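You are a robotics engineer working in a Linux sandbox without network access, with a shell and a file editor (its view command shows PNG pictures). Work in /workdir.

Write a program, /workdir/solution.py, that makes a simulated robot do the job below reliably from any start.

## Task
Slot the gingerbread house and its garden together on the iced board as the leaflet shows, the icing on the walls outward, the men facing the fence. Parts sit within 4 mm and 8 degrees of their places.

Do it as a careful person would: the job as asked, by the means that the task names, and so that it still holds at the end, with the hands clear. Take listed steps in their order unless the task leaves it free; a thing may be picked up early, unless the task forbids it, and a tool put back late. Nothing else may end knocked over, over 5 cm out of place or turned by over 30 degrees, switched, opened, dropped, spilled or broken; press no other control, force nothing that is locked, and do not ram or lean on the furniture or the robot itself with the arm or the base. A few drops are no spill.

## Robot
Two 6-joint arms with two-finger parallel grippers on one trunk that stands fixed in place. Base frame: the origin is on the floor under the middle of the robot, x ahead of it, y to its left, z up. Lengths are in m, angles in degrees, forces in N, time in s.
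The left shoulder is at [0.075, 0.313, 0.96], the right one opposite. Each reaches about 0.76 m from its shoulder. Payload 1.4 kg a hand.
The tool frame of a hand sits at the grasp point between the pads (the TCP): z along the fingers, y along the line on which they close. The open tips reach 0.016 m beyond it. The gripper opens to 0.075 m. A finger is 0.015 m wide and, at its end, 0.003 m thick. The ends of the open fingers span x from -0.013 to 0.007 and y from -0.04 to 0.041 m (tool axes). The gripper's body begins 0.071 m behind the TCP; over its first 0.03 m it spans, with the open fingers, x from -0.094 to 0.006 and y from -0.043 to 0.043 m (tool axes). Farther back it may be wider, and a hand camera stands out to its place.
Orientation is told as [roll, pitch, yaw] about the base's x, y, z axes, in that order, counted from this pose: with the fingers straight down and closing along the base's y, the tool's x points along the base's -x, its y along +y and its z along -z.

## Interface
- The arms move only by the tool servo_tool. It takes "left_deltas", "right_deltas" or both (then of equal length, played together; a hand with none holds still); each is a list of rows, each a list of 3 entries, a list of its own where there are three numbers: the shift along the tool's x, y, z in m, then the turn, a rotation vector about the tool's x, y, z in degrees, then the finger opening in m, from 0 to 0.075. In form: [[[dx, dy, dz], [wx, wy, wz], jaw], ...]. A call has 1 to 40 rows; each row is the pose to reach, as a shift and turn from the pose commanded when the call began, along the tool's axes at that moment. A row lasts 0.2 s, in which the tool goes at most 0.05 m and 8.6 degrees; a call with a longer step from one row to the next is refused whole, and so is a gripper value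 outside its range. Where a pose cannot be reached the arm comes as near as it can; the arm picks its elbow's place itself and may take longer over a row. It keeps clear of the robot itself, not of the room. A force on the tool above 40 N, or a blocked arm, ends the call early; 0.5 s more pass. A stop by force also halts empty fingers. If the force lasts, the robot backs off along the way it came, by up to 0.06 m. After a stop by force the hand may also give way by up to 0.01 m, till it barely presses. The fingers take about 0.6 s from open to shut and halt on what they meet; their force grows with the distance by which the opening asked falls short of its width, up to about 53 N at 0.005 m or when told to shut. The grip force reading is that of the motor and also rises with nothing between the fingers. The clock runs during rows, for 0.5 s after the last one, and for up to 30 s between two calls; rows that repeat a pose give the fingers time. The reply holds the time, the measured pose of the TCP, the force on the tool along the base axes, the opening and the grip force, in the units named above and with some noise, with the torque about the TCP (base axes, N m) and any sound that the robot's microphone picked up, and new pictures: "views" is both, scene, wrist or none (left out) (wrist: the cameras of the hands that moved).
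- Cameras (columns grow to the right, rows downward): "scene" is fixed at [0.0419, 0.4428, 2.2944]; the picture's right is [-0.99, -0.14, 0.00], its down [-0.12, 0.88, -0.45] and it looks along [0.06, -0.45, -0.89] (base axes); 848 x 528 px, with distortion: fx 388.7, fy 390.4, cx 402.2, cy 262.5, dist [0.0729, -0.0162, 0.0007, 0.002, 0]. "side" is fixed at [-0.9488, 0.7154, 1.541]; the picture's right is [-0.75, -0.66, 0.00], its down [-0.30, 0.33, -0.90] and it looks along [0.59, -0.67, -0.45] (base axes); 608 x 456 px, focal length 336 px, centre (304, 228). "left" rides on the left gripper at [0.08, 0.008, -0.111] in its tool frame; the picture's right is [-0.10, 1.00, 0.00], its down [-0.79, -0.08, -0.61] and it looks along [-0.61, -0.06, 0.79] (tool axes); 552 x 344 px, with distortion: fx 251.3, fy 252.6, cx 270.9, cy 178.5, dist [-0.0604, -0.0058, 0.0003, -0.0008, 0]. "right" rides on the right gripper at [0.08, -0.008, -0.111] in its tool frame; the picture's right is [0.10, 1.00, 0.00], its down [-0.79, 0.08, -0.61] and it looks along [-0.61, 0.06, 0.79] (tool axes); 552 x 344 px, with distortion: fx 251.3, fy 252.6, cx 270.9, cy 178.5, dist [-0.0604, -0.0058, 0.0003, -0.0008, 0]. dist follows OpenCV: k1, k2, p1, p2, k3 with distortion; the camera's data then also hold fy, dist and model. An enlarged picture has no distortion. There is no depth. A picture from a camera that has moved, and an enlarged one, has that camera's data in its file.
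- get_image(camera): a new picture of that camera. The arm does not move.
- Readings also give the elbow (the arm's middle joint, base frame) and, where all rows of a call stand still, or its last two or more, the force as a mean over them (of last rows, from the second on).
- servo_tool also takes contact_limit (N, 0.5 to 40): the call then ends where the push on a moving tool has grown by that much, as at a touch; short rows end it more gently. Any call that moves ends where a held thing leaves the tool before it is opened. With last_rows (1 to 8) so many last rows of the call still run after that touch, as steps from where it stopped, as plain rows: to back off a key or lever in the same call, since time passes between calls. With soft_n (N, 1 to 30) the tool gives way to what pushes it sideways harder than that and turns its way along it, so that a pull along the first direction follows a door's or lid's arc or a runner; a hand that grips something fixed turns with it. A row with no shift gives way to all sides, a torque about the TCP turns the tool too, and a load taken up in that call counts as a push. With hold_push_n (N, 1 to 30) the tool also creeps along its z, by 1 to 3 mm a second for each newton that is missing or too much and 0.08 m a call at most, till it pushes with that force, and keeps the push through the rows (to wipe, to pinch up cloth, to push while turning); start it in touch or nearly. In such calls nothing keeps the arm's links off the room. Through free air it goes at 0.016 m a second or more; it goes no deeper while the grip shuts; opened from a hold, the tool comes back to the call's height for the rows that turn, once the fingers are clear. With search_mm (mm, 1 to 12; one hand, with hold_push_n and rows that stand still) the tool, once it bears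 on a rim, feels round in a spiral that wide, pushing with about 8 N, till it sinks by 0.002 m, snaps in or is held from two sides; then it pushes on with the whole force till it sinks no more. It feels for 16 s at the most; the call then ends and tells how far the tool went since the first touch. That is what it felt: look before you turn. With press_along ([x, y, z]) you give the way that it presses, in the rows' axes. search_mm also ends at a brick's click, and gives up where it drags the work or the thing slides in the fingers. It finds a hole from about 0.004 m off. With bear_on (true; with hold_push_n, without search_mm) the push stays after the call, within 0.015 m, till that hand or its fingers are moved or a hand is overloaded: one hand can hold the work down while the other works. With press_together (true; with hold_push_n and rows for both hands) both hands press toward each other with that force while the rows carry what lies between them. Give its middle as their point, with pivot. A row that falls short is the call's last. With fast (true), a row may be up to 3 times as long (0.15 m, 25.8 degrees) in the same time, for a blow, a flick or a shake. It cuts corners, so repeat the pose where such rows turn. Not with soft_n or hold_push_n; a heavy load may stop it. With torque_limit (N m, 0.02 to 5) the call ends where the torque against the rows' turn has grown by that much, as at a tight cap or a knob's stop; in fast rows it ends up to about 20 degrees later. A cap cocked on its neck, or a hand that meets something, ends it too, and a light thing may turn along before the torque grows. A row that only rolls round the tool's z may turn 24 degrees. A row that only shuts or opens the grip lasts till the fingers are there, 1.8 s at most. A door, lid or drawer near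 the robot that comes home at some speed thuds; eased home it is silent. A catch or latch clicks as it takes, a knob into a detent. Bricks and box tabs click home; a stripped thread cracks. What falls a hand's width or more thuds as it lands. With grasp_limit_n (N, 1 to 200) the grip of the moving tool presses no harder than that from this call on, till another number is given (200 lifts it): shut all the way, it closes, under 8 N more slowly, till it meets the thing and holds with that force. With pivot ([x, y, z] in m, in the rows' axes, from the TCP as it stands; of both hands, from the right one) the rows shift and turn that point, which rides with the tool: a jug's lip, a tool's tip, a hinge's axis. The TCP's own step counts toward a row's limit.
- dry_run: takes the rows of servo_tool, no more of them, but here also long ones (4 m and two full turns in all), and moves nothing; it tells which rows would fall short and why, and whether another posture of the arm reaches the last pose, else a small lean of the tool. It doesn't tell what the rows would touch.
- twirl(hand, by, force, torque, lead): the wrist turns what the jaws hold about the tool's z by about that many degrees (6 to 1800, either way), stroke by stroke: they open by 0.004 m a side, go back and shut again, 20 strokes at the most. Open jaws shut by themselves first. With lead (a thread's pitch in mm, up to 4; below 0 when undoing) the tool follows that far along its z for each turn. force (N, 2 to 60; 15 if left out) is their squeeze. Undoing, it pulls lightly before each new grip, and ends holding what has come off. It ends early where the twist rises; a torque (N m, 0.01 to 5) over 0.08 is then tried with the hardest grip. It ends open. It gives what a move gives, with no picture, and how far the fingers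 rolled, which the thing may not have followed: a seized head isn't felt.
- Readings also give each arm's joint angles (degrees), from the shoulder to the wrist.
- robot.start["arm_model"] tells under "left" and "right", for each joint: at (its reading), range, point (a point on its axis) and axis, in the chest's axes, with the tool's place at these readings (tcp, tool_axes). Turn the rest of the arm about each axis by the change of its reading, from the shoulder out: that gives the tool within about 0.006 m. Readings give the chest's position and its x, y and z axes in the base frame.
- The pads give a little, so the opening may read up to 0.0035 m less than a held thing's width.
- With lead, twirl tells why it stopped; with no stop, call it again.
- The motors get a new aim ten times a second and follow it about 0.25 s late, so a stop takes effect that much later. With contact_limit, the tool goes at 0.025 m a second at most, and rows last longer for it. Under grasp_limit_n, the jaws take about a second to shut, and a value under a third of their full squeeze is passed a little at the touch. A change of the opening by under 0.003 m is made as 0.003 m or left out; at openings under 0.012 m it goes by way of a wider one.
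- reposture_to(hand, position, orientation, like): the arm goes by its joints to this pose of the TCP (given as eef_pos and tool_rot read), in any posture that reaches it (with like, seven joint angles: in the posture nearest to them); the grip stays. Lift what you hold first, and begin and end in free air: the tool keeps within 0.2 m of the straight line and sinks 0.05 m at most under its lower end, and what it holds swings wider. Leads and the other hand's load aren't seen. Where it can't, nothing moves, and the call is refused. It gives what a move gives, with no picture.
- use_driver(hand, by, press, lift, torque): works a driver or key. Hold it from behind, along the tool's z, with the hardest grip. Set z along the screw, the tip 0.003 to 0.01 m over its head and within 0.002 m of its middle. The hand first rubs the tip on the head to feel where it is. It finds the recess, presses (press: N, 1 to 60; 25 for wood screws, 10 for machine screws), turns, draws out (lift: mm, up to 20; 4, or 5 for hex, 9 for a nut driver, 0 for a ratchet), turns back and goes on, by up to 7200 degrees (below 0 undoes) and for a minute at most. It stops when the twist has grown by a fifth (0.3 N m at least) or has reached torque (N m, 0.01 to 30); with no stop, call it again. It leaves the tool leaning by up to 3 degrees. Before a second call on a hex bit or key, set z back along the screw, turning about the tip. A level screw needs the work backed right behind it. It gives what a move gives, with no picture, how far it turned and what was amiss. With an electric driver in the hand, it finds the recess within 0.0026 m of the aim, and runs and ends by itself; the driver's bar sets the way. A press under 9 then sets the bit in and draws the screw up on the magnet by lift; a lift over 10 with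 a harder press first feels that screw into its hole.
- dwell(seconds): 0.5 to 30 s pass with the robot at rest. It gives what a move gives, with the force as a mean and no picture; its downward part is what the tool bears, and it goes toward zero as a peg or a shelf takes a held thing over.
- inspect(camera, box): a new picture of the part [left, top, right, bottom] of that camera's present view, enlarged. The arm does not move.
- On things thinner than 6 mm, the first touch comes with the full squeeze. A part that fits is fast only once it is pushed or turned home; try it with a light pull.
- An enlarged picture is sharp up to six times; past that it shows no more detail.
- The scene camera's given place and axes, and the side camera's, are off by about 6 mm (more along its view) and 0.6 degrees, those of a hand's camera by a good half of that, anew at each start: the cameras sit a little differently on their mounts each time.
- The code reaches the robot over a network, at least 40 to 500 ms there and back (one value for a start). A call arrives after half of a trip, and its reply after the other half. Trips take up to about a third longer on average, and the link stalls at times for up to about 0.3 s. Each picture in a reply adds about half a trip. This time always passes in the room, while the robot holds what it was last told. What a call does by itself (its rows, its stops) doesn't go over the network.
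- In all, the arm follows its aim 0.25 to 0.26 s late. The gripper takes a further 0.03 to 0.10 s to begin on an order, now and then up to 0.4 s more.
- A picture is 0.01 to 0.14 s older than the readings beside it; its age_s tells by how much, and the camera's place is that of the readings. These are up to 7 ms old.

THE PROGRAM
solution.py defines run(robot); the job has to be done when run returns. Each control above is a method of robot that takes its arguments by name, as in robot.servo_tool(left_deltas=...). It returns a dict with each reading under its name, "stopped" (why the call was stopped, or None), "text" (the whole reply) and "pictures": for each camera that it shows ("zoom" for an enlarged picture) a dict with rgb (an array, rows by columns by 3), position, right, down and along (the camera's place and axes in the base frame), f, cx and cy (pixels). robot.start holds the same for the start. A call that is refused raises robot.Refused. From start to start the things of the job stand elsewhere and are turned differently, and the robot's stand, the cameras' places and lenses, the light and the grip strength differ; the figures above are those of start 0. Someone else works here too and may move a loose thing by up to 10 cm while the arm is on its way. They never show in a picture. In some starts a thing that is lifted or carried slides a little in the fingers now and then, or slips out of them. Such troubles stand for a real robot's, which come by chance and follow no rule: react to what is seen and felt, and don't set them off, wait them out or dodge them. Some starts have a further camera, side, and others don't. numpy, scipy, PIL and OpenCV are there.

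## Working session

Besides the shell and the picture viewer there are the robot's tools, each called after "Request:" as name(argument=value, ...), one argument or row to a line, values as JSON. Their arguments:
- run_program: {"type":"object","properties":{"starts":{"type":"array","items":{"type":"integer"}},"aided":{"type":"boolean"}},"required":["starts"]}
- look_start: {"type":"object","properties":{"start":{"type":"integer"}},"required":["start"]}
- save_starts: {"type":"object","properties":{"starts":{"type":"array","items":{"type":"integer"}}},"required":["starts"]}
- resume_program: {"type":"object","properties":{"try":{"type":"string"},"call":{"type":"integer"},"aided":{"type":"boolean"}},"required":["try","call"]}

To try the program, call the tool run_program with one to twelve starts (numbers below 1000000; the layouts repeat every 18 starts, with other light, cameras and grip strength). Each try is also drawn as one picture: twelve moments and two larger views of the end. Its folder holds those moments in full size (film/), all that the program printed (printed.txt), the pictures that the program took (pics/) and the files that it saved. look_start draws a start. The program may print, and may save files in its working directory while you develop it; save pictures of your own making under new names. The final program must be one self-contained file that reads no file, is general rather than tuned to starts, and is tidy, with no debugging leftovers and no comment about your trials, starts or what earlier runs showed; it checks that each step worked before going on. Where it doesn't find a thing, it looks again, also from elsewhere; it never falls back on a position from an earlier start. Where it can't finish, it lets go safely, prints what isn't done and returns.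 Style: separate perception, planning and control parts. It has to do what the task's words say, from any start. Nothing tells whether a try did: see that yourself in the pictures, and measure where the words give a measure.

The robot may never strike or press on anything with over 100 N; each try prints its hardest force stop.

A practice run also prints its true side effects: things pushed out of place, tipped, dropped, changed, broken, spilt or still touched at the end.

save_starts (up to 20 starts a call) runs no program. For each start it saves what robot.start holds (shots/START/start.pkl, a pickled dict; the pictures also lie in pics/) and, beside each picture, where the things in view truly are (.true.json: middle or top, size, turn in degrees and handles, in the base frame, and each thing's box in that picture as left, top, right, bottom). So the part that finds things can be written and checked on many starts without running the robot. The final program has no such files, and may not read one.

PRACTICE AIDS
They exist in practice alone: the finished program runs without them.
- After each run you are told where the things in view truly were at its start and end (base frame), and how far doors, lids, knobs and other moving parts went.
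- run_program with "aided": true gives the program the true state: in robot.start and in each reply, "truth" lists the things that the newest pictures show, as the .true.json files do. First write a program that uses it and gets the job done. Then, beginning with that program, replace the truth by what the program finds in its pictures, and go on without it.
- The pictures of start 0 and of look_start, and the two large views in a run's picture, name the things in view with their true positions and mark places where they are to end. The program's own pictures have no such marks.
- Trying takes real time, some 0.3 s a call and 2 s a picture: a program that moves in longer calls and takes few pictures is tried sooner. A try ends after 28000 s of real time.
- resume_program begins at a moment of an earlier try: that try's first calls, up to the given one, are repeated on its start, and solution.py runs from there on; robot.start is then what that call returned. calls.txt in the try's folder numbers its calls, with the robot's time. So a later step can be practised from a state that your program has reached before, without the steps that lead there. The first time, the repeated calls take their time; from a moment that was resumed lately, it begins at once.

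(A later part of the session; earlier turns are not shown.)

View /workdir/v/a.png

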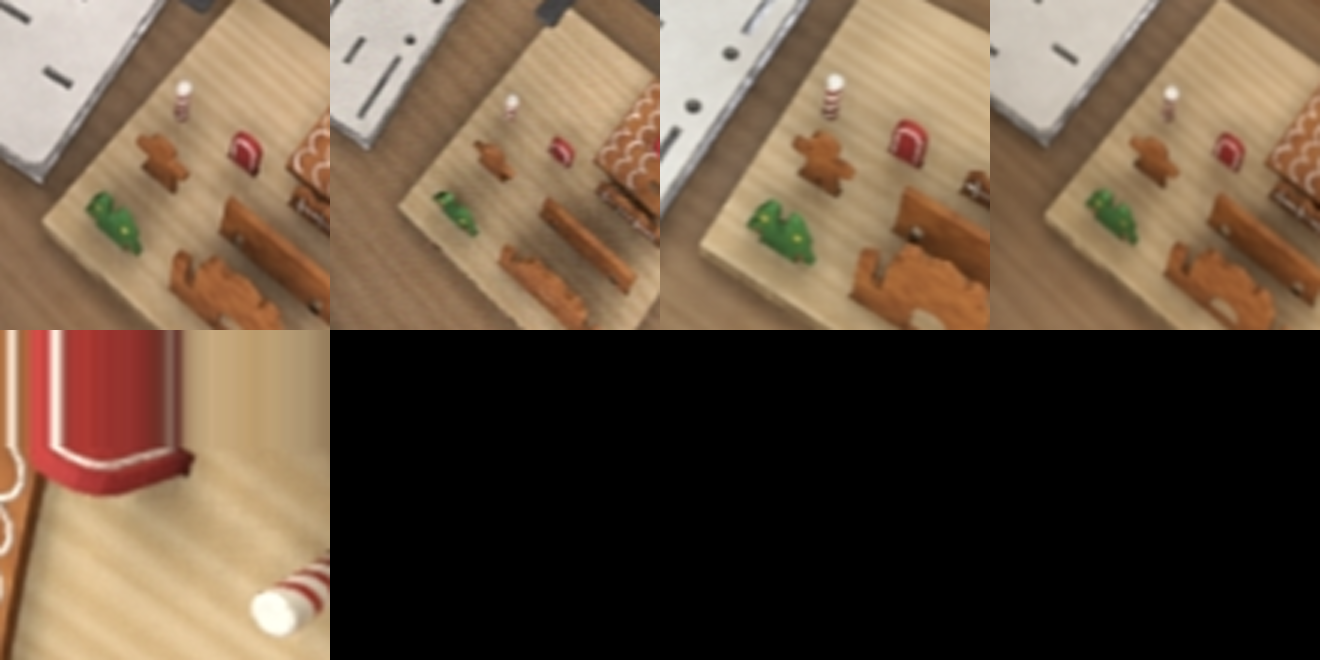

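```bash
cd /workdir && ls -la . src exp runs | head -100
```

```text
.:
total 6852
drwxr-xr-x  9 agent agent    4096 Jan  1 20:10 .
drwxr-xr-x 22 root  root     4096 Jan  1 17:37 ..
-rw-r--r--  1 agent agent 6902140 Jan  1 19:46 S.pkl
-rw-r--r--  1 agent agent    1674 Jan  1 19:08 dev.py
drwxr-xr-x  2 agent agent    4096 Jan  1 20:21 exp
-rwxr-xr-x  1 agent agent     109 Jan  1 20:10 exp.sh
-rw-r--r--  1 agent agent    3048 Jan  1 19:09 explib.py
-rw-r--r--  1 agent agent    3984 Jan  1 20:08 feas.py
-rw-r--r--  1 agent agent    2220 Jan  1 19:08 kin.py
-rw-r--r--  1 agent agent    3240 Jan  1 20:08 lib.py
drwxr-xr-x  2 agent agent    4096 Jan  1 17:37 pics
drwxr-xr-x 17 agent agent    4096 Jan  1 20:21 runs
drwxr-xr-x 20 agent agent    4096 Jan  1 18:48 shots
-rw-r--r--  1 agent agent   37640 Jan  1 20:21 solution.py
drwxr-xr-x  2 agent agent    4096 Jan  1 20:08 src
drwxr-xr-x  3 agent agent    4096 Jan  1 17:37 start0
drwxr-xr-x  2 agent agent    4096 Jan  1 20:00 v

exp:
total 16
drwxr-xr-x 2 agent agent 4096 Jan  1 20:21 .
drwxr-xr-x 9 agent agent 4096 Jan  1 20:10 ..
-rw-r--r-- 1 agent agent 2150 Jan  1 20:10 e1.py
-rw-r--r-- 1 agent agent 2106 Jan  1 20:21 e2.py

runs:
total 68
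drwxr-xr-x 17 agent agent 4096 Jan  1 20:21 .
drwxr-xr-x  9 agent agent 4096 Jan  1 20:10 ..
drwxr-xr-x  3 agent agent 4096 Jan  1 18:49 002_start1
drwxr-xr-x  4 agent agent 4096 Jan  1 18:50 003_start0
drwxr-xr-x  4 agent agent 4096 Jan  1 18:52 004_start0
drwxr-xr-x  4 agent agent 4096 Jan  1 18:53 005_start0
drwxr-xr-x  4 agent agent 4096 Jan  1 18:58 006_start0
drwxr-xr-x  4 agent agent 4096 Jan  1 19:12 007_start0
drwxr-xr-x  4 agent agent 4096 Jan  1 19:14 008_start0
drwxr-xr-x  4 agent agent 4096 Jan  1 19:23 009_start14
drwxr-xr-x  4 agent agent 4096 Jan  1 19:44 010_start0
drwxr-xr-x  4 agent agent 4096 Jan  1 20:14 011_start10
drwxr-xr-x  4 agent agent 4096 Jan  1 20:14 011_start14
drwxr-xr-x  4 agent agent 4096 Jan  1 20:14 011_start15
drwxr-xr-x  4 agent agent 4096 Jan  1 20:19 012_start14
drwxr-xr-x  4 agent agent 4096 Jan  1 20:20 013_start14
drwxr-xr-x  4 agent agent 4096 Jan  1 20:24 014_start14

src:
total 52
drwxr-xr-x 2 agent agent  4096 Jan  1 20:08 .
drwxr-xr-x 9 agent agent  4096 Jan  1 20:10 ..
-rw-r--r-- 1 agent agent  8013 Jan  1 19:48 a_geometry.py
-rw-r--r-- 1 agent agent  4122 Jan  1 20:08 b_kit.py
-rw-r--r-- 1 agent agent  5614 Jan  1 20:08 b_robot.py
-rw-r--r-- 1 agent agent 17785 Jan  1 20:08 c_perception.py
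```

```bash
cd /workdir && cat src/a_geometry.py src/b_kit.py
```

```text
"""Build the gingerbread house and its garden on the iced board, in the leaflet's order.

Parts of this file: geometry, the kit's shapes, perception, planning, control, and the job.
Lengths are in metres and angles in radians, except where a name or comment says mm or degrees.
"""
import cv2
import numpy as np
from scipy.spatial.transform import Rotation

# ======================================================================================
# Geometry
# ======================================================================================

MM = 1e-3
DEG = np.pi / 180
UP = np.array([0.0, 0.0, 1.0])
FINGERS_DOWN = np.diag([-1.0, 1.0, -1.0, 1.0])


def pose(x=0.0, y=0.0, z=0.0, yaw=0.0, pitch=0.0, roll=0.0):
    """4 x 4 pose from a place and from turns about the fixed x (roll), y (pitch) and z (yaw) axes."""
    T = np.eye(4)
    T[:3, :3] = Rotation.from_euler("xyz", [roll, pitch, yaw]).as_matrix()
    T[:3, 3] = x, y, z
    return T


def inverse(T):
    out = np.eye(4)
    out[:3, :3] = T[:3, :3].T
    out[:3, 3] = -T[:3, :3].T @ T[:3, 3]
    return out


def apply(T, points):
    return np.asarray(points) @ T[:3, :3].T + T[:3, 3]


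def from_step(step):
    """Pose from six numbers: a shift and a rotation vector."""
    T = np.eye(4)
    T[:3, :3] = Rotation.from_rotvec(step[3:]).as_matrix()
    T[:3, 3] = step[:3]
    return T


def to_step(T):
    return np.r_[T[:3, 3], Rotation.from_matrix(T[:3, :3]).as_rotvec()]


def gap(A, B):
    """The step that leads from pose A to pose B, in A's axes."""
    return to_step(inverse(A) @ B)


def blend(A, B, share):
    return A @ from_step(gap(A, B) * share)


def shifted(T, shift):
    out = T.copy()
    out[:3, 3] += shift
    return out


def yaw_of(T):
    return np.arctan2(T[1, 0], T[0, 0])


def wrap(angle):
    return (angle + np.pi) % (2 * np.pi) - np.pi


def unit(v):
    return v / np.maximum(np.linalg.norm(v, axis=-1, keepdims=True), 1e-12)


def spread(shift_mm, turn_deg):
    """Six standard deviations of a pose, each given as one number or as three."""
    return np.r_[np.ones(3) * shift_mm * MM, np.ones(3) * turn_deg * DEG]


class Prism:
    """A flat outline with holes (mm), drawn out along one axis from `low` to `high` (mm)."""

    AXES = {"z": np.eye(3), "y": np.array([[1.0, 0, 0], [0, 0, 1], [0, 1, 0]]),
            "x": np.array([[0.0, 1, 0], [0, 0, 1], [1, 0, 0]])}

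    def __init__(self, outline, holes, axis, low, high, colour):
        self.rings = [self._wound(outline, 1)] + [self._wound(hole, -1) for hole in holes]
        self.axes = self.AXES[axis]
        self.low, self.high, self.colour = low * MM, high * MM, colour
        self.starts = np.vstack(self.rings)
        self.sides = np.vstack([np.roll(ring, -1, 0) - ring for ring in self.rings])
        self.box = np.array([[*self.starts.min(0), self.low], [*self.starts.max(0), self.high]])

    @staticmethod
    def _wound(ring, sense):
        ring = np.array(ring, float) * MM
        after = np.roll(ring, -1, 0)
        area = np.sum(ring[:, 0] * after[:, 1] - ring[:, 1] * after[:, 0])
        return ring if area * sense > 0 else ring[::-1]

    def edges(self):
        """Each convex edge as (start, end, normal of one face, normal of the other, is a hole's edge)."""
        for number, ring in enumerate(self.rings):
            after = np.roll(ring, -1, 0)
            along = unit(after - ring)
            normals = np.c_[along[:, 1], -along[:, 0], np.zeros(len(ring))]
            for i in range(len(ring)):
                found = [([*ring[i], level], [*after[i], level], cap * UP, normals[i])
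                         for level, cap in ((self.low, -1), (self.high, 1))]
                if np.cross(normals[i - 1], normals[i])[2] > 1e-3:
                    found.append(([*ring[i], self.low], [*ring[i], self.high], normals[i - 1], normals[i]))
                for edge in found:
                    yield (*(np.array(edge) @ self.axes), number > 0)

    def _covers(self, flat):
        """Whether points of the outline's plane lie on the material."""
        rel = flat[:, None, :] - self.starts
        rise = self.sides[:, 1]
        spans = (rel[..., 1] < 0) != (rel[..., 1] < rise)
        left = rel[..., 0] < self.sides[:, 0] * rel[..., 1] / np.where(rise == 0, 1, rise)
        return (spans & left).sum(1) % 2 == 1

    def hides(self, eye, points):
        """Whether the prism lies between the eye and each point."""
        eye, rays = self.axes @ eye, (points - eye) @ self.axes.T
        ends = (self.box[:, None, :] - eye) / np.where(np.abs(rays) < 1e-9, 1e-9, rays)
        enter, leave = np.maximum(ends.min(0).max(1), 0), np.minimum(ends.max(0).min(1), 1)
        hidden = enter < leave
        if hidden.any():
            first = eye[:2] + rays[hidden, :2] * enter[hidden, None]
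            run = rays[hidden, :2] * (leave - enter)[hidden, None]
            rel = self.starts - first[:, None, :]
            det = run[:, None, 0] * self.sides[:, 1] - run[:, None, 1] * self.sides[:, 0]
            det = np.where(np.abs(det) < 1e-15, 1e-15, det)
            on_run = (rel[..., 0] * self.sides[:, 1] - rel[..., 1] * self.sides[:, 0]) / det
            on_side = (rel[..., 0] * run[:, None, 1] - rel[..., 1] * run[:, None, 0]) / det
            crosses = ((on_run >= 0) & (on_run <= 1) & (on_side >= 0) & (on_side <= 1)).any(1)
            hidden[hidden] = crosses | self._covers(first + run / 2)
        return hidden

    def distance(self, points):
        """How far each point is from the prism; negative inside."""
        local = points @ self.axes.T
        rel = local[:, None, :2] - self.starts
        share = np.clip((rel * self.sides).sum(2) / (self.sides ** 2).sum(1), 0, 1)
        flat = np.linalg.norm(rel - share[..., None] * self.sides, axis=2).min(1)
        flat = np.where(self._covers(local[:, :2]), -flat, flat)
        deep = np.maximum(self.low - local[:, 2], local[:, 2] - self.high)
        return np.hypot(np.maximum(flat, 0), np.maximum(deep, 0)) + np.minimum(np.maximum(flat, deep), 0)


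class Shape:
    """Prisms that make one rigid thing, with points strung along its edges for matching to pictures."""

    def __init__(self, *prisms, spacing=1.0):
        self.prisms = prisms
        rows, colours = [], []
        for prism in prisms:
            for start, end, first, second, in_hole in prism.edges():
                length = np.linalg.norm(end - start)
                count = max(1, int(length / (spacing * MM)))
                for k in range(count):
                    share = (k + 0.5) / count
                    rows.append(np.r_[start + (end - start) * share, (end - start) / length, first, second,
                                      in_hole, min(share, 1 - share) * length, length / count])
                    colours.append(prism.colour)
        rows = np.array(rows)
        self.points, self.along, self.first, self.second = (rows[:, k:k + 3] for k in (0, 3, 6, 9))
        self.in_hole, self.to_corner, self.pitch = rows[:, 12] > 0, rows[:, 13], rows[:, 14]
        self.colours = np.array(colours)
        self.box = np.array([self.points.min(0), self.points.max(0)])

    def distance(self, points):
        return np.min([prism.distance(points) for prism in self.prisms], axis=0)


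class Body:
    """A frame that hangs on another frame (or on the robot's base), with a shape if it is a thing."""

    def __init__(self, name, shape=None, local=None, parent=None):
        self.name, self.shape, self.parent = name, shape, parent
        self.local = np.eye(4) if local is None else local

    @property
    def world(self):
        return self.local if self.parent is None else self.parent.world @ self.local

    def hangs_on(self, other):
        return self is other or (self.parent is not None and self.parent.hangs_on(other))

    def hang_on(self, parent):
        """Change the parent without moving."""
        world = self.world
        self.parent, self.local = parent, world if parent is None else inverse(parent.world) @ world


# ======================================================================================
# The kit: shapes of its parts, and their places in the racks and on the board (mm)
# ======================================================================================
# A biscuit's frame: origin in the middle of its foot, x along it, z up, icing toward -y.
# The board's frame: origin in the middle of its top, x along it, the fence toward -y.
# A rack's frame: origin on its top under the gable, axes as those of the biscuits in it.

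WHITE, WOOD, GINGER, RED, GREEN, CANDY, BLACK = range(7)
THICK = 7.0
SLOT = 8.0
SLOT_DEPTH = 12.0
ROOF_PITCH = 40 * DEG
APEX = 125.0


def mirrored(half):
    return [*half, *((-x, y) for x, y in half[::-1] if x != 0)]


def rectangle(x, y, width, depth):
    return [(x + a * width / 2, y + b * depth / 2) for a, b in ((-1, -1), (1, -1), (1, 1), (-1, 1))]


def arc(x, y, radius, first=0, last=345, count=24):
    return [(x + radius * np.cos(a), y + radius * np.sin(a)) for a in np.linspace(first, last, count) * DEG]


def biscuit(half, holes=(), colour=GINGER):
    return Shape(Prism(mirrored(half), holes, "y", -THICK / 2, THICK / 2, colour))


def on_slope(down, out):
    """The point of a gable's outline that lies so far down from its apex and so far out from its slope."""
    cos, sin = np.cos(ROOF_PITCH), np.sin(ROOF_PITCH)
    return down * cos + out * sin, APEX - down * sin + out * cos


def gable(holes):
    peg = [on_slope(*p) for p in ((30.5, 0), (30.5, 7), (28, 10), (21, 10), (18.5, 7), (18.5, 0))]
    return biscuit([(55, 0), (56, 2), (56, 78), (44.2, 87.9), (44.2, 48), (35.8, 48), (35.8, 84), (34.5, 96),
                    *peg, (0, APEX)], holes)


def rack_shape(side, slots):
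    holes = [arc(side * x, y, 6.7) if length is None else rectangle(side * x, y, length, SLOT)
             for x, y, length in slots]
    return Shape(Prism(rectangle(side * 45, -112, 240, 285), holes, "z", -17, 0, WOOD))


DOOR_GABLE = gable([mirrored([(12, 12), *arc(0, 47, 12, 0, 90, 4)[:-1], (0, 59)])])
WINDOW_GABLE = gable([])
WALL = biscuit([(30.6, 0), (31.8, 4), (31.8, 36), (40.2, 36), (40.2, 4), (41.4, 0), (52, 0), (52, 72)])
DOOR = biscuit([(11.5, 0), (12.5, 2), *arc(0, 44.5, 12.5, 0, 90, 5)[:-1], (0, 57)], colour=RED)
SHORT_TREE = biscuit([(13, 0), (14, 2), (14, 20), (28, 20), (17.5, 44), (22.5, 44), (12, 68), (5.4, 68),
                      (4.2, 64), (4.2, 44)], colour=GREEN)
TALL_TREE = biscuit([(4.2, 32), (4.2, 4), (5.4, 0), (14, 0), (14, 8), (28, 8), (17.5, 32), (22.5, 32), (12, 56),
                     (17, 56), (0, 86)], colour=GREEN)
MAN = biscuit([(15, 0), (16, 2), (16, 16), (14.5, 18), (9.5, 42), (20, 42), (24, 45), (25, 49), (24, 53), (20, 56),
               (6, 56), *arc(0, 66.5, 11.5, -40, 90, 7)[:-1], (0, 78)], [[(-3, 17), (3, 17), (0, 27)]])
FENCE = biscuit([(37, 0), (38, 2), (38, 36), (28.5, 46), (19, 36), (9.5, 46), (0, 36)])
POST = Shape(Prism(arc(0, 0, 6), [], "z", 0, 60, CANDY))
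RIDGE_STICK = Shape(Prism(arc(0, 0, 6), [], "x", -55, 55, CANDY))
# A roof's frame: origin in the middle of its underside, x toward the eave, y along the ridge.
ROOF_HOLE, KNOB = -22.0, -7.0
ROOF = Shape(Prism(rectangle(0, 0, 86, 112), [rectangle(ROOF_HOLE, y, 13.4, 9) for y in (-36, 36)], "z", 0, THICK,
                   GINGER),
             Prism(arc(KNOB, 0, 10), [], "z", THICK, THICK + 18, RED))

BOARD_SLOTS = [(0, 76, 113.4, SLOT), (0, 4, 113.4, SLOT), (19, -17, SLOT, 26.2), (-108, 35, 29.2, SLOT),
               (108, 20, 33.2, SLOT), (-70, -45, 33.2, SLOT), (-88, -90, 77.4, SLOT), (88, -90, 77.4, SLOT)]
BOARD = Shape(Prism([p for x, y, a in ((128, 98, 0), (-128, 98, 90), (-128, -98, 180), (128, -98, 270))
                     for p in arc(x, y, 12, a, a + 90, 4)],
                    [rectangle(*slot) for slot in BOARD_SLOTS] + [arc(x, -90, 6.7) for x in (-28, 28)],
                    "z", -SLOT_DEPTH, 0, WHITE))
RACK_SLOTS = [(0, 0, 114), (0, -60, 106), (115, -60, 33.2), (-15, -115, 78), (135, -115, None), (115, 0, 29.5)]
RACKS = {"left": rack_shape(1, RACK_SLOTS + [(70, -115, 26.5)]), "right": rack_shape(-1, RACK_SLOTS)}
```

```bash
cd /workdir && cat src/b_robot.py src/c_perception.py
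```

```text
# ======================================================================================
# The robot: links of an arm, and the shape of a gripper
# ======================================================================================
# Joints: base turn, shoulder, elbow, wrist pitch, wrist yaw, roll. `side` is 1 for left, -1 for right.

SIDES = {"left": 1, "right": -1}
ARM_BASE = np.array([0.06, 0.3, 0.96])
SHOULDER_OUT, UPPER_ARM, WRIST, HAND_LENGTH, TCP_OUT = 0.02, 0.264, 0.074, 0.1663, 0.044
FOREARM, FOREARM_BEND = np.hypot(0.245, 0.06), np.arctan2(0.06, 0.245)
JOINT_RANGE = np.array([[-148, 173], [-88, 118], [2, 175], [-88, 88], [2, 178], [-118, 118]]) * DEG
CAMERA_MOUNTS = {"left": from_step([0.08, 0.008, -0.11, -0.4965, -0.546, 1.6025]),
                 "right": from_step([0.08, -0.008, -0.11, -0.5335, -0.483, 1.416])}
WIDE_OPEN = 0.075


def dot(a, b):
    return (a * b).sum(-1)


def arm_plane(azimuth):
    """The level directions along the arm and across it."""
    cos, sin = np.cos(azimuth), np.sin(azimuth)
    return np.stack([cos, sin, 0 * cos], -1), np.stack([-sin, cos, 0 * cos], -1)


def tool_pose(side, joints):
    """Pose of the tool for one set of joint angles or for an array of them."""
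    turn, shoulder, elbow, pitch, yaw, roll = (np.asarray(joints)[..., k, None] for k in range(6))
    out, across = arm_plane(-side * turn[..., 0])
    fore, lean, swing = shoulder + elbow - FOREARM_BEND, np.pi - shoulder - elbow - pitch, side * (yaw - np.pi / 2)
    down = np.sin(lean) * out - np.cos(lean) * UP
    wrist = (ARM_BASE * [1, side, 1] + (SHOULDER_OUT + UPPER_ARM * np.sin(shoulder) + FOREARM * np.sin(fore)) * out
             + (UPPER_ARM * np.cos(shoulder) + FOREARM * np.cos(fore)) * UP + WRIST * down)
    z = np.cos(swing) * down + np.sin(swing) * across
    back = -np.cos(lean) * out - np.sin(lean) * UP
    x = np.cos(roll) * back - side * np.sin(roll) * np.cross(z, back)
    T = np.zeros(z.shape[:-1] + (4, 4))
    T[..., :3, :] = np.stack([x, np.cross(z, x), z, wrist + HAND_LENGTH * z + TCP_OUT * x], -1)
    T[..., 3, 3] = 1
    return T


def joint_angles(side, T):
    """Joint angles for one pose of the tool or for an array of them. Out of reach, the arm is straight."""
    x, z = T[..., :3, 0], T[..., :3, 2]
    wrist = T[..., :3, 3] - HAND_LENGTH * z - TCP_OUT * x - ARM_BASE * [1, side, 1]
    azimuth = np.arctan2(wrist[..., 1], wrist[..., 0])
    out, across = arm_plane(azimuth)
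    lean = np.arctan2(dot(z, out), -z[..., 2])
    far = dot(wrist, out) - SHOULDER_OUT - WRIST * np.sin(lean)
    high = wrist[..., 2] + WRIST * np.cos(lean)
    bend = np.arccos(np.clip((far ** 2 + high ** 2 - UPPER_ARM ** 2 - FOREARM ** 2) / (2 * UPPER_ARM * FOREARM), -1, 1))
    shoulder = np.arctan2(far, high) - np.arctan2(FOREARM * np.sin(bend), UPPER_ARM + FOREARM * np.cos(bend))
    elbow = bend + FOREARM_BEND
    back = -np.cos(lean)[..., None] * out - np.sin(lean)[..., None] * UP
    return np.stack([-side * azimuth, shoulder, elbow, np.pi - shoulder - elbow - lean,
                     np.pi / 2 + side * np.arcsin(np.clip(dot(z, across), -1, 1)),
                     -side * np.arctan2(dot(x, np.cross(z, back)), dot(x, back))], -1)


def joint_margin(joints):
    """Degrees by which the joints keep off their stops, and the elbow off the straight arm."""
    stops = np.minimum(joints - JOINT_RANGE[:, 0], JOINT_RANGE[:, 1] - joints).min(-1)
    return np.minimum(stops, (joints[..., 2] - FOREARM_BEND) / 2 - 6 * DEG) / DEG


def jacobian(side, joints):
    """Shift and turn of the tool, in its own axes, for a unit turn of each joint."""
    here = tool_pose(side, joints)
    return np.array([gap(here, T) for T in tool_pose(side, joints + np.eye(6) * 1e-5)]).T / 1e-5


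# A finger (mm, tool frame): the x of its flat front, its thickness by z, and the x of its back by z.
FINGER_FRONT, FINGER_END = 5.4, 13.7
FINGER_THICKNESS = [(2.9, FINGER_END), (2.9, 12), (7.6, -14), (14.4, -30), (22.7, -50), (23.3, -58), (23.3, -66)]
FINGER_BACK = [(-6.6, FINGER_END), (-9.4, 10), (-18.1, 0), (-27.9, -15), (-37.4, -30), (-48.5, -45), (-72, -55),
               (-94, -66)]


def finger_shape(side):
    """The two faces of a finger that make its outline for the hand's camera, with its pad at y = 0."""
    front = [(0, -66), (0, FINGER_END), *((side * y, z) for y, z in FINGER_THICKNESS)]
    pad = [(FINGER_FRONT, -66), (FINGER_FRONT, FINGER_END), *FINGER_BACK]
    return Shape(Prism(front, [], "x", FINGER_FRONT - 0.2, FINGER_FRONT, BLACK),
                 Prism(pad, [], "y", min(0, side * 0.2), max(0, side * 0.2), BLACK))


FINGERS = {side: finger_shape(side) for side in (-1, 1)}


def box_points(low, high, spacing):
    axes = [np.linspace(a, b, int(np.ceil((b - a) / spacing)) + 1) for a, b in zip(low, high)]
    grid = np.stack(np.meshgrid(*axes), -1).reshape(-1, 3)
    return grid[((grid == low) | (grid == high)).any(1)]


def gripper_points(opening):
    """Points over the outside of the fingers, the gripper's body and its camera."""
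    parts = [box_points((-94, -45, -110), (8, 45, -70), 15), box_points((-80, -38, -200), (-8, 38, -110), 24),
             box_points((62, -32, -146), (108, 32, -98), 12)]
    for z in (16, 12, 8, 4, 0, -5, -10, -16, -22, -29, -36, -44, -52, -60):
        thick, back = (np.interp(-z, [-p[1] for p in line], [p[0] for p in line])
                       for line in (FINGER_THICKNESS, FINGER_BACK))
        ring = box_points((back, 0, z), (FINGER_FRONT + 1, thick, z), 6 if z > -20 else 10) + [0, opening / MM / 2, 0]
        parts += [ring, ring * [1, -1, 1]]
    return np.vstack(parts) * MM


# ======================================================================================
# Perception
# ======================================================================================

def rising(value, low, high):
    return np.clip((value - low) / (high - low), 0, 1)


def colour_share(rgb, colour):
    """How much (0 to 1) white-balanced pixels look like a colour of the kit."""
    red, green, blue = (np.log(rgb[..., k] + 6) for k in range(3))
    warm, yellow = red - green, green - blue
    if colour == GINGER:
        return rising(warm, 0.3, 0.46) * rising(yellow, 0.15, 0.35)
    if colour == RED:
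        return rising(warm, 0.5, 0.8) * rising(-yellow, -0.35, -0.15)
    if colour == GREEN:
        return rising(-warm, 0.05, 0.3) * rising(yellow, 0.0, 0.2)
    if colour == WOOD:
        return rising(-warm, -0.3, -0.2) * rising(yellow, 0.1, 0.2)
    if colour == BLACK:
        return rising(-green, -np.log(110), -np.log(70)) * rising(-np.abs(red - blue), -0.5, -0.25)
    if colour == CANDY:
        return rising(-yellow, -0.24, -0.12) * rising(red, np.log(60), np.log(90)) * rising(warm, -0.2, -0.1)
    return rising(-np.abs(red - blue), -0.32, -0.18) * rising(green, np.log(80), np.log(120))


class Picture:
    """One image with its lens. `camera` is a frame with x to the right, y down and z along the view."""

    def __init__(self, data, camera, balance=(1.0, 1.0, 1.0)):
        self.camera = camera
        self.rgb = np.asarray(data["rgb"], np.float32) * np.asarray(balance, np.float32)
        self.height, self.width = self.rgb.shape[:2]
        self.focal = np.array([data["f"], data.get("fy", data["f"])])
        self.centre = np.array([data["cx"], data["cy"]])
        self.dist = np.array(data.get("dist", np.zeros(5)))
        self.blocked = np.zeros((self.height, self.width), np.uint8)
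        self._shares = {}

    @staticmethod
    def reported_pose(data):
        T = np.eye(4)
        T[:3, :3] = Rotation.from_matrix(np.array([data["right"], data["down"], data["along"]]).T).as_matrix()
        T[:3, 3] = data["position"]
        return T

    def pixels(self, local):
        """Pixels of points given in the camera's frame; far outside the picture if they are not in front."""
        flat = local[..., :2] / np.maximum(local[..., 2:], 1e-3)
        x, y = flat[..., 0], flat[..., 1]
        k1, k2, p1, p2, k3 = self.dist
        r = np.minimum(x * x + y * y, 2.5)
        gain = 1 + r * (k1 + r * (k2 + r * k3))
        bent = np.stack([x * gain + 2 * p1 * x * y + p2 * (r + 2 * x * x),
                         y * gain + 2 * p2 * x * y + p1 * (r + 2 * y * y)], -1)
        return np.where((r < 2.5)[..., None], self.centre + self.focal * bent, -1e4)

    def project(self, points):
        return self.pixels(apply(inverse(self.camera.world), points))

    def shows(self, pixels, border=3):
        inside = ((pixels > border) & (pixels < np.array([self.width, self.height]) - border)).all(-1)
        columns, rows = np.moveaxis(np.where(inside[..., None], pixels, 0).astype(int), -1, 0)
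        return inside & (self.blocked[rows, columns] == 0)

    def block(self, hand, opening):
        """Leave out what the gripper's body hides and, if their opening is given, what the fingers hide."""
        self.blocked[:] = 0
        front = FINGER_FRONT * MM
        outlines = [[(front, y * MM, z * MM) for y, z in ((-66, -59), (66, -59), (66, -100), (-66, -100))]]
        for side, shape in FINGERS.items() if opening is not None else ():
            face, pad = (prism.starts for prism in shape.prisms)
            outlines += [[(front, y + side * opening / 2, z) for y, z in face],
                         [(x, side * opening / 2, z) for x, z in pad]]
        for outline in outlines:
            ring = np.array(outline)
            dense = np.linspace(ring, np.roll(ring, -1, 0), 6, axis=1).reshape(-1, 3)
            pixels = self.project(apply(hand.world, dense))
            cv2.fillPoly(self.blocked, [pixels[pixels[:, 0] > -1e4].astype(np.int32)], 1)
        width = 2 * int(self.focal[0] / 110) + 1
        self.blocked = cv2.dilate(self.blocked, np.ones((width, width), np.uint8))

    def sample(self, image, pixels):
        """Values of an image of this picture's size at a two-dimensional array of pixels."""
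        return cv2.remap(image, (pixels - 0.5).astype(np.float32), None, cv2.INTER_LINEAR,
                         borderMode=cv2.BORDER_REPLICATE)

    def share(self, colour, blur=0.0):
        if (colour, blur) not in self._shares:
            image = colour_share(self.rgb, colour).astype(np.float32) if blur == 0 else \
                cv2.GaussianBlur(self.share(colour), (0, 0), blur)
            self._shares[colour, blur] = image
        return self._shares[colour, blur]


class Contour:
    """The points of a body's edges that a picture should show, and the picture's edges found beside them."""

    def __init__(self, picture, body, scene, spacing=4.0):
        self.picture, self.body = picture, body
        shape = body.shape
        to_camera = inverse(picture.camera.world) @ body.world
        eye = inverse(to_camera)[:3, 3]
        view = unit(eye - shape.points)
        facing = np.c_[(view * shape.first).sum(1), (view * shape.second).sum(1)]
        slab = np.isin(shape.colours, (WHITE, WOOD))
        outline = (facing[:, 0] > 0) != (facing[:, 1] > 0)
        crease = (facing > 0.12).all(1) & ((shape.first * shape.second).sum(1) < 0.8) & (shape.colours != CANDY)
        wanted = np.where(slab, (shape.first[:, 2] > 0.9) & (outline | shape.in_hole), outline | crease)

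        local = apply(to_camera, shape.points)
        pixels = picture.pixels(local)
        tangent = (picture.pixels(local + shape.along @ to_camera[:3, :3].T * 1e-4) - pixels) / 1e-4
        scale = np.linalg.norm(tangent, axis=1)
        wanted &= picture.shows(pixels) & (shape.to_corner * scale > np.where(shape.pitch < 2 * shape.to_corner, 1.5, 0.5))
        walked = np.cumsum(shape.pitch * scale * wanted / np.where(slab & ~shape.in_hole, 3, 1)) // spacing
        index = np.flatnonzero(wanted & (np.diff(walked, prepend=-1) > 0))

        outward = unit(shape.first[index] + shape.second[index])
        lifted = apply(body.world, shape.points[index] + outward * 0.3 * MM)
        index = index[~hidden(picture.camera.world[:3, 3], lifted, scene)]

        self.points, self.colours = shape.points[index], shape.colours[index]
        self.slab, self.crease = slab[index], (crease & ~slab)[index]
        self.in_hole = shape.in_hole[index]
        self.normals = unit(tangent[index][:, ::-1] * [1, -1])
        outward = np.where(self.slab[:, None], shape.second[index], shape.first[index] + shape.second[index])
        beside = picture.pixels(local[index] + outward @ to_camera[:3, :3].T * 1e-4) - pixels[index]
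        self.normals *= np.where((beside * self.normals).sum(1) < 0, -1, 1)[:, None]
        self.found = pixels[index]
        self.strength = np.zeros(len(index))

    def pixels(self):
        return self.picture.project(apply(self.body.world, self.points))

    def misfit(self):
        """Pixels by which each found edge lies outside its point."""
        return ((self.found - self.pixels()) * self.normals).sum(1)

    def match(self, reach):
        """Look along each point's normal, up to `reach` pixels, for the edge that looks like it."""
        if not len(self.points):
            return
        picture, pixels = self.picture, self.pixels()
        offsets = np.arange(-reach - 3, reach + 3.1, 0.5)
        line = pixels[:, None] + self.normals[:, None] * offsets[:, None]
        side = self.normals[:, None, ::-1] * [1, -1]
        profile = sum(picture.sample(picture.rgb, line + side * k) for k in (-1, 0, 1)) / 3
        change = (profile[:, 4:-8] + profile[:, 5:-7] - profile[:, 7:-5] - profile[:, 8:-4]) / 2
        inner, outer = profile[:, 2:-10], profile[:, 10:-2]
        offsets = offsets[6:-6]
        size = np.where(self.slab[:, None], np.maximum(change.mean(2), 0), np.linalg.norm(change, axis=2) / 1.7)
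        likeness = np.zeros_like(size)
        for colour in np.unique(self.colours):
            rows = self.colours == colour
            inside, outside = colour_share(inner[rows], colour), colour_share(outer[rows], colour)
            likeness[rows] = np.where(self.slab[rows, None], 0.4 + 0.6 * inside,
                                      np.where(self.crease[rows, None], 0.6 * inside * outside,
                                               inside * (1 - 0.6 * outside)))
        level = np.maximum(inner, outer).mean(2) + 25
        score = likeness * np.tanh(size / level / 0.2) * np.exp(-0.5 * (offsets / reach) ** 2)
        peak = np.zeros(size.shape, bool)
        peak[:, 1:-1] = (size[:, 1:-1] > size[:, :-2]) & (size[:, 1:-1] >= size[:, 2:]) & (size[:, 1:-1] > 3)
        score = np.where(peak & picture.shows(line[:, 6:-6], 1), score, 0)
        rows, best = np.arange(len(score)), np.clip(score.argmax(1), 1, len(offsets) - 2)
        before, at, after = (size[rows, best + k] for k in (-1, 0, 1))
        fine = np.clip(0.5 * (before - after) / np.minimum(before - 2 * at + after, -1e-6), -0.5, 0.5)
        self.found = pixels + self.normals * (offsets[best] + 0.5 * fine)[:, None]
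        self.strength = rising(score[rows, best], 0.04, 0.4)

    def agreement(self, tolerance=1.2):
        """The share of the outline's points that have an edge of the right look within `tolerance` pixels."""
        counted = ~self.crease
        if not counted.any():
            return 0.0
        return float(np.mean(((self.strength > 0.1) & (np.abs(self.misfit()) < tolerance))[counted]))


def hidden(eye, points, scene):
    """Whether some body of the scene lies between the eye and each point."""
    covered = np.zeros(len(points), bool)
    for body in scene if len(points) else ():
        back = inverse(body.world)
        local_eye, local = apply(back, eye), apply(back, points)
        for prism in body.shape.prisms:
            covered |= prism.hides(local_eye, local)
    return covered


class Fit:
    """Move frames, each within its spread, till the edges of bodies lie on the edges in pictures.

    `free` maps each frame that may move to its six standard deviations, in its own axes.
    """

    def __init__(self, pictures, bodies, free, scene, reaches=(8, 5, 3, 2), expected=None):
        self.free = list(free)
        self.expected = {node: node.local for node in free} | (expected or {})
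        self.stiffness = np.concatenate([np.maximum(free[node], 1e-7) ** -2.0 for node in self.free])
        for number, reach in enumerate(reaches):
            if number % 2 == 0:
                self.contours = [Contour(picture, body, scene) for picture in pictures for body in bodies]
            for contour in self.contours:
                contour.match(reach)
            for _ in range(3):
                self._step(reach / 4)

    def _step(self, tolerance):
        strain = np.concatenate([gap(self.expected[node], node.local) for node in self.free])
        matrix, vector = np.diag(self.stiffness), -self.stiffness * strain
        for contour in self.contours:
            if len(contour.points):
                misfit, slopes = contour.misfit(), self._slopes(contour)
                weights = contour.strength / (1 + (misfit / tolerance) ** 2) ** 2 / (2 * tolerance) ** 2
                matrix += slopes.T @ (slopes * weights[:, None])
                vector += slopes.T @ (weights * misfit)
        self.covariance = np.linalg.inv(matrix)
        for node, step in zip(self.free, (self.covariance @ vector).reshape(-1, 6)):
            node.local = node.local @ from_step(step)

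    def _slopes(self, contour):
        """Pixels that each point moves along its normal for a unit step of each free frame."""
        camera = contour.picture.camera
        points = apply(contour.body.world, contour.points)
        local = apply(inverse(camera.world), points)
        pull = contour.normals * contour.picture.focal / local[:, 2:]
        pull = np.c_[pull, -(pull * local[:, :2]).sum(1) / local[:, 2]] @ camera.world[:3, :3].T
        slopes = np.zeros((len(points), 6 * len(self.free)))
        for k, node in enumerate(self.free):
            sign = int(contour.body.hangs_on(node)) - int(camera.hangs_on(node))
            if sign:
                T = node.world
                slopes[:, 6 * k:6 * k + 6] = sign * np.c_[pull @ T[:3, :3],
                                                          np.cross(points - T[:3, 3], pull) @ T[:3, :3]]
        return slopes

    def count(self, body):
        return sum(int((~c.crease).sum()) for c in self.contours if c.body is body)

    def agreement(self, body):
        return sum(c.agreement() * (~c.crease).sum() for c in self.contours if c.body is body) / max(self.count(body), 1)

    def deviation(self, node):
        k = 6 * self.free.index(node)
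        return np.sqrt(np.diag(self.covariance)[k:k + 6])


def steps_to_poses(steps):
    T = np.zeros((len(steps), 4, 4))
    T[:, :3, :3], T[:, :3, 3], T[:, 3, 3] = Rotation.from_rotvec(steps[:, 3:]).as_matrix(), steps[:, :3], 1
    return T


class Search:
    """Rough places of a frame that carries bodies, found by trying many poses on blurred colour maps."""

    def __init__(self, picture, root, bodies, scene, count=160):
        self.picture, self.root = picture, root
        eye = picture.camera.world[:3, 3]
        rows = []
        for body in bodies:
            shape, T = body.shape, body.world
            view = unit(apply(inverse(T), eye) - shape.points)
            slab = np.isin(shape.colours, (WHITE, WOOD))
            outline = (dot(view, shape.first) > 0) != (dot(view, shape.second) > 0)
            index = np.flatnonzero(np.where(slab, shape.first[:, 2] > 0.9, outline))[::3]
            across = unit(np.cross(shape.along[index], view[index]))
            across *= np.sign(dot(across, shape.first[index] + shape.second[index]))[:, None]
            outward = np.where(slab[index, None], shape.second[index], across) @ T[:3, :3].T
            points = apply(T, shape.points[index])
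            free = ~hidden(eye, points + outward * 0.5 * MM, scene)
            rows.append(np.c_[points, outward, shape.colours[index]][free])
        rows = np.vstack(rows)
        rows = rows[np.linspace(0, len(rows) - 1, min(count, len(rows))).astype(int)]
        back = inverse(root.world)
        self.points, self.outward = apply(back, rows[:, :3]), rows[:, 3:6] @ back[:3, :3].T
        self.colours = rows[:, 6].astype(int)
        self.metres_per_pixel = np.linalg.norm(rows[:, :3] - eye, axis=1).mean() / picture.focal[0] if len(rows) else 1

    def score(self, to_camera, size):
        """For each pose of the root in the camera's frame, the mean step in colour across the outline."""
        picture, total = self.picture, 0
        blur = round(size / self.metres_per_pixel * 1.4) / 2
        to_camera = to_camera.astype(np.float32)
        for colour in np.unique(self.colours):
            rows = self.colours == colour
            pair = np.vstack([self.points[rows] + k * size * self.outward[rows] for k in (-1, 1)]).astype(np.float32)
            pixels = picture.pixels(pair @ to_camera[:, :3, :3].transpose(0, 2, 1) + to_camera[:, None, :3, 3])
            inside, outside = np.split(picture.sample(picture.share(colour, blur), pixels), 2, axis=1)
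            total = total + ((inside - outside) * np.logical_and(*np.split(picture.shows(pixels), 2, axis=1))).sum(1)
        return total / max(len(self.points), 1)

    def scan(self, reach, turns, size, keep):
        """The best few distinct poses of the root within `reach` of where it is, turned about z by `turns`."""
        offsets = np.arange(-reach, reach + 1e-6, size)
        x, y = (grid.ravel() for grid in np.meshgrid(offsets, offsets))
        steps = [np.c_[x, y, np.zeros((len(x), 3)), np.full(len(x), turn)] for turn in turns]
        seen = inverse(self.picture.camera.world) @ self.root.world
        scores = np.concatenate([self.score(seen @ steps_to_poses(step), size) for step in steps])
        steps, best = np.vstack(steps), []
        while len(best) < keep and scores.max() > 0:
            best.append(steps[scores.argmax()])
            off = steps - best[-1]
            scores[(np.hypot(off[:, 0], off[:, 1]) < 3.1 * size) & (np.abs(wrap(off[:, 5])) < 25 * DEG)] = 0
        return [self.root.local @ T for T in steps_to_poses(np.reshape(best, (-1, 6)))]

    def refine(self, free, sizes):
        """Move the frames in `free`, each within its spread, to the best score nearby. Returns that score."""
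        nodes, scale = list(free), np.concatenate(list(free.values()))
        camera, random = self.picture.camera, np.random.default_rng(0)
        mean, cloud = np.zeros(len(scale)), np.eye(len(scale))
        for size in np.repeat(sizes, 3):
            trials = np.vstack([mean, mean + random.standard_normal((300, len(cloud))) @ cloud])
            root, eye = self.root.world, camera.world
            for node, steps in zip(nodes, np.split(trials * scale, len(nodes), axis=1)):
                change = node.world @ steps_to_poses(steps) @ inverse(node.world)
                root = change @ root if self.root.hangs_on(node) else root
                eye = change @ eye if camera.hangs_on(node) else eye
            scores = self.score(np.linalg.inv(eye) @ root, size) - 0.002 * dot(trials, trials)
            elite = trials[np.argsort(-scores)[:25]]
            cloud = (elite - (0.6 * elite.mean(0) + 0.4 * mean)) * 1.1 / np.sqrt(len(elite))
            mean = elite.mean(0)
        for node, step in zip(nodes, np.split(mean * scale, len(nodes))):
            node.local = node.local @ from_step(step)
        return float(scores.max())
```

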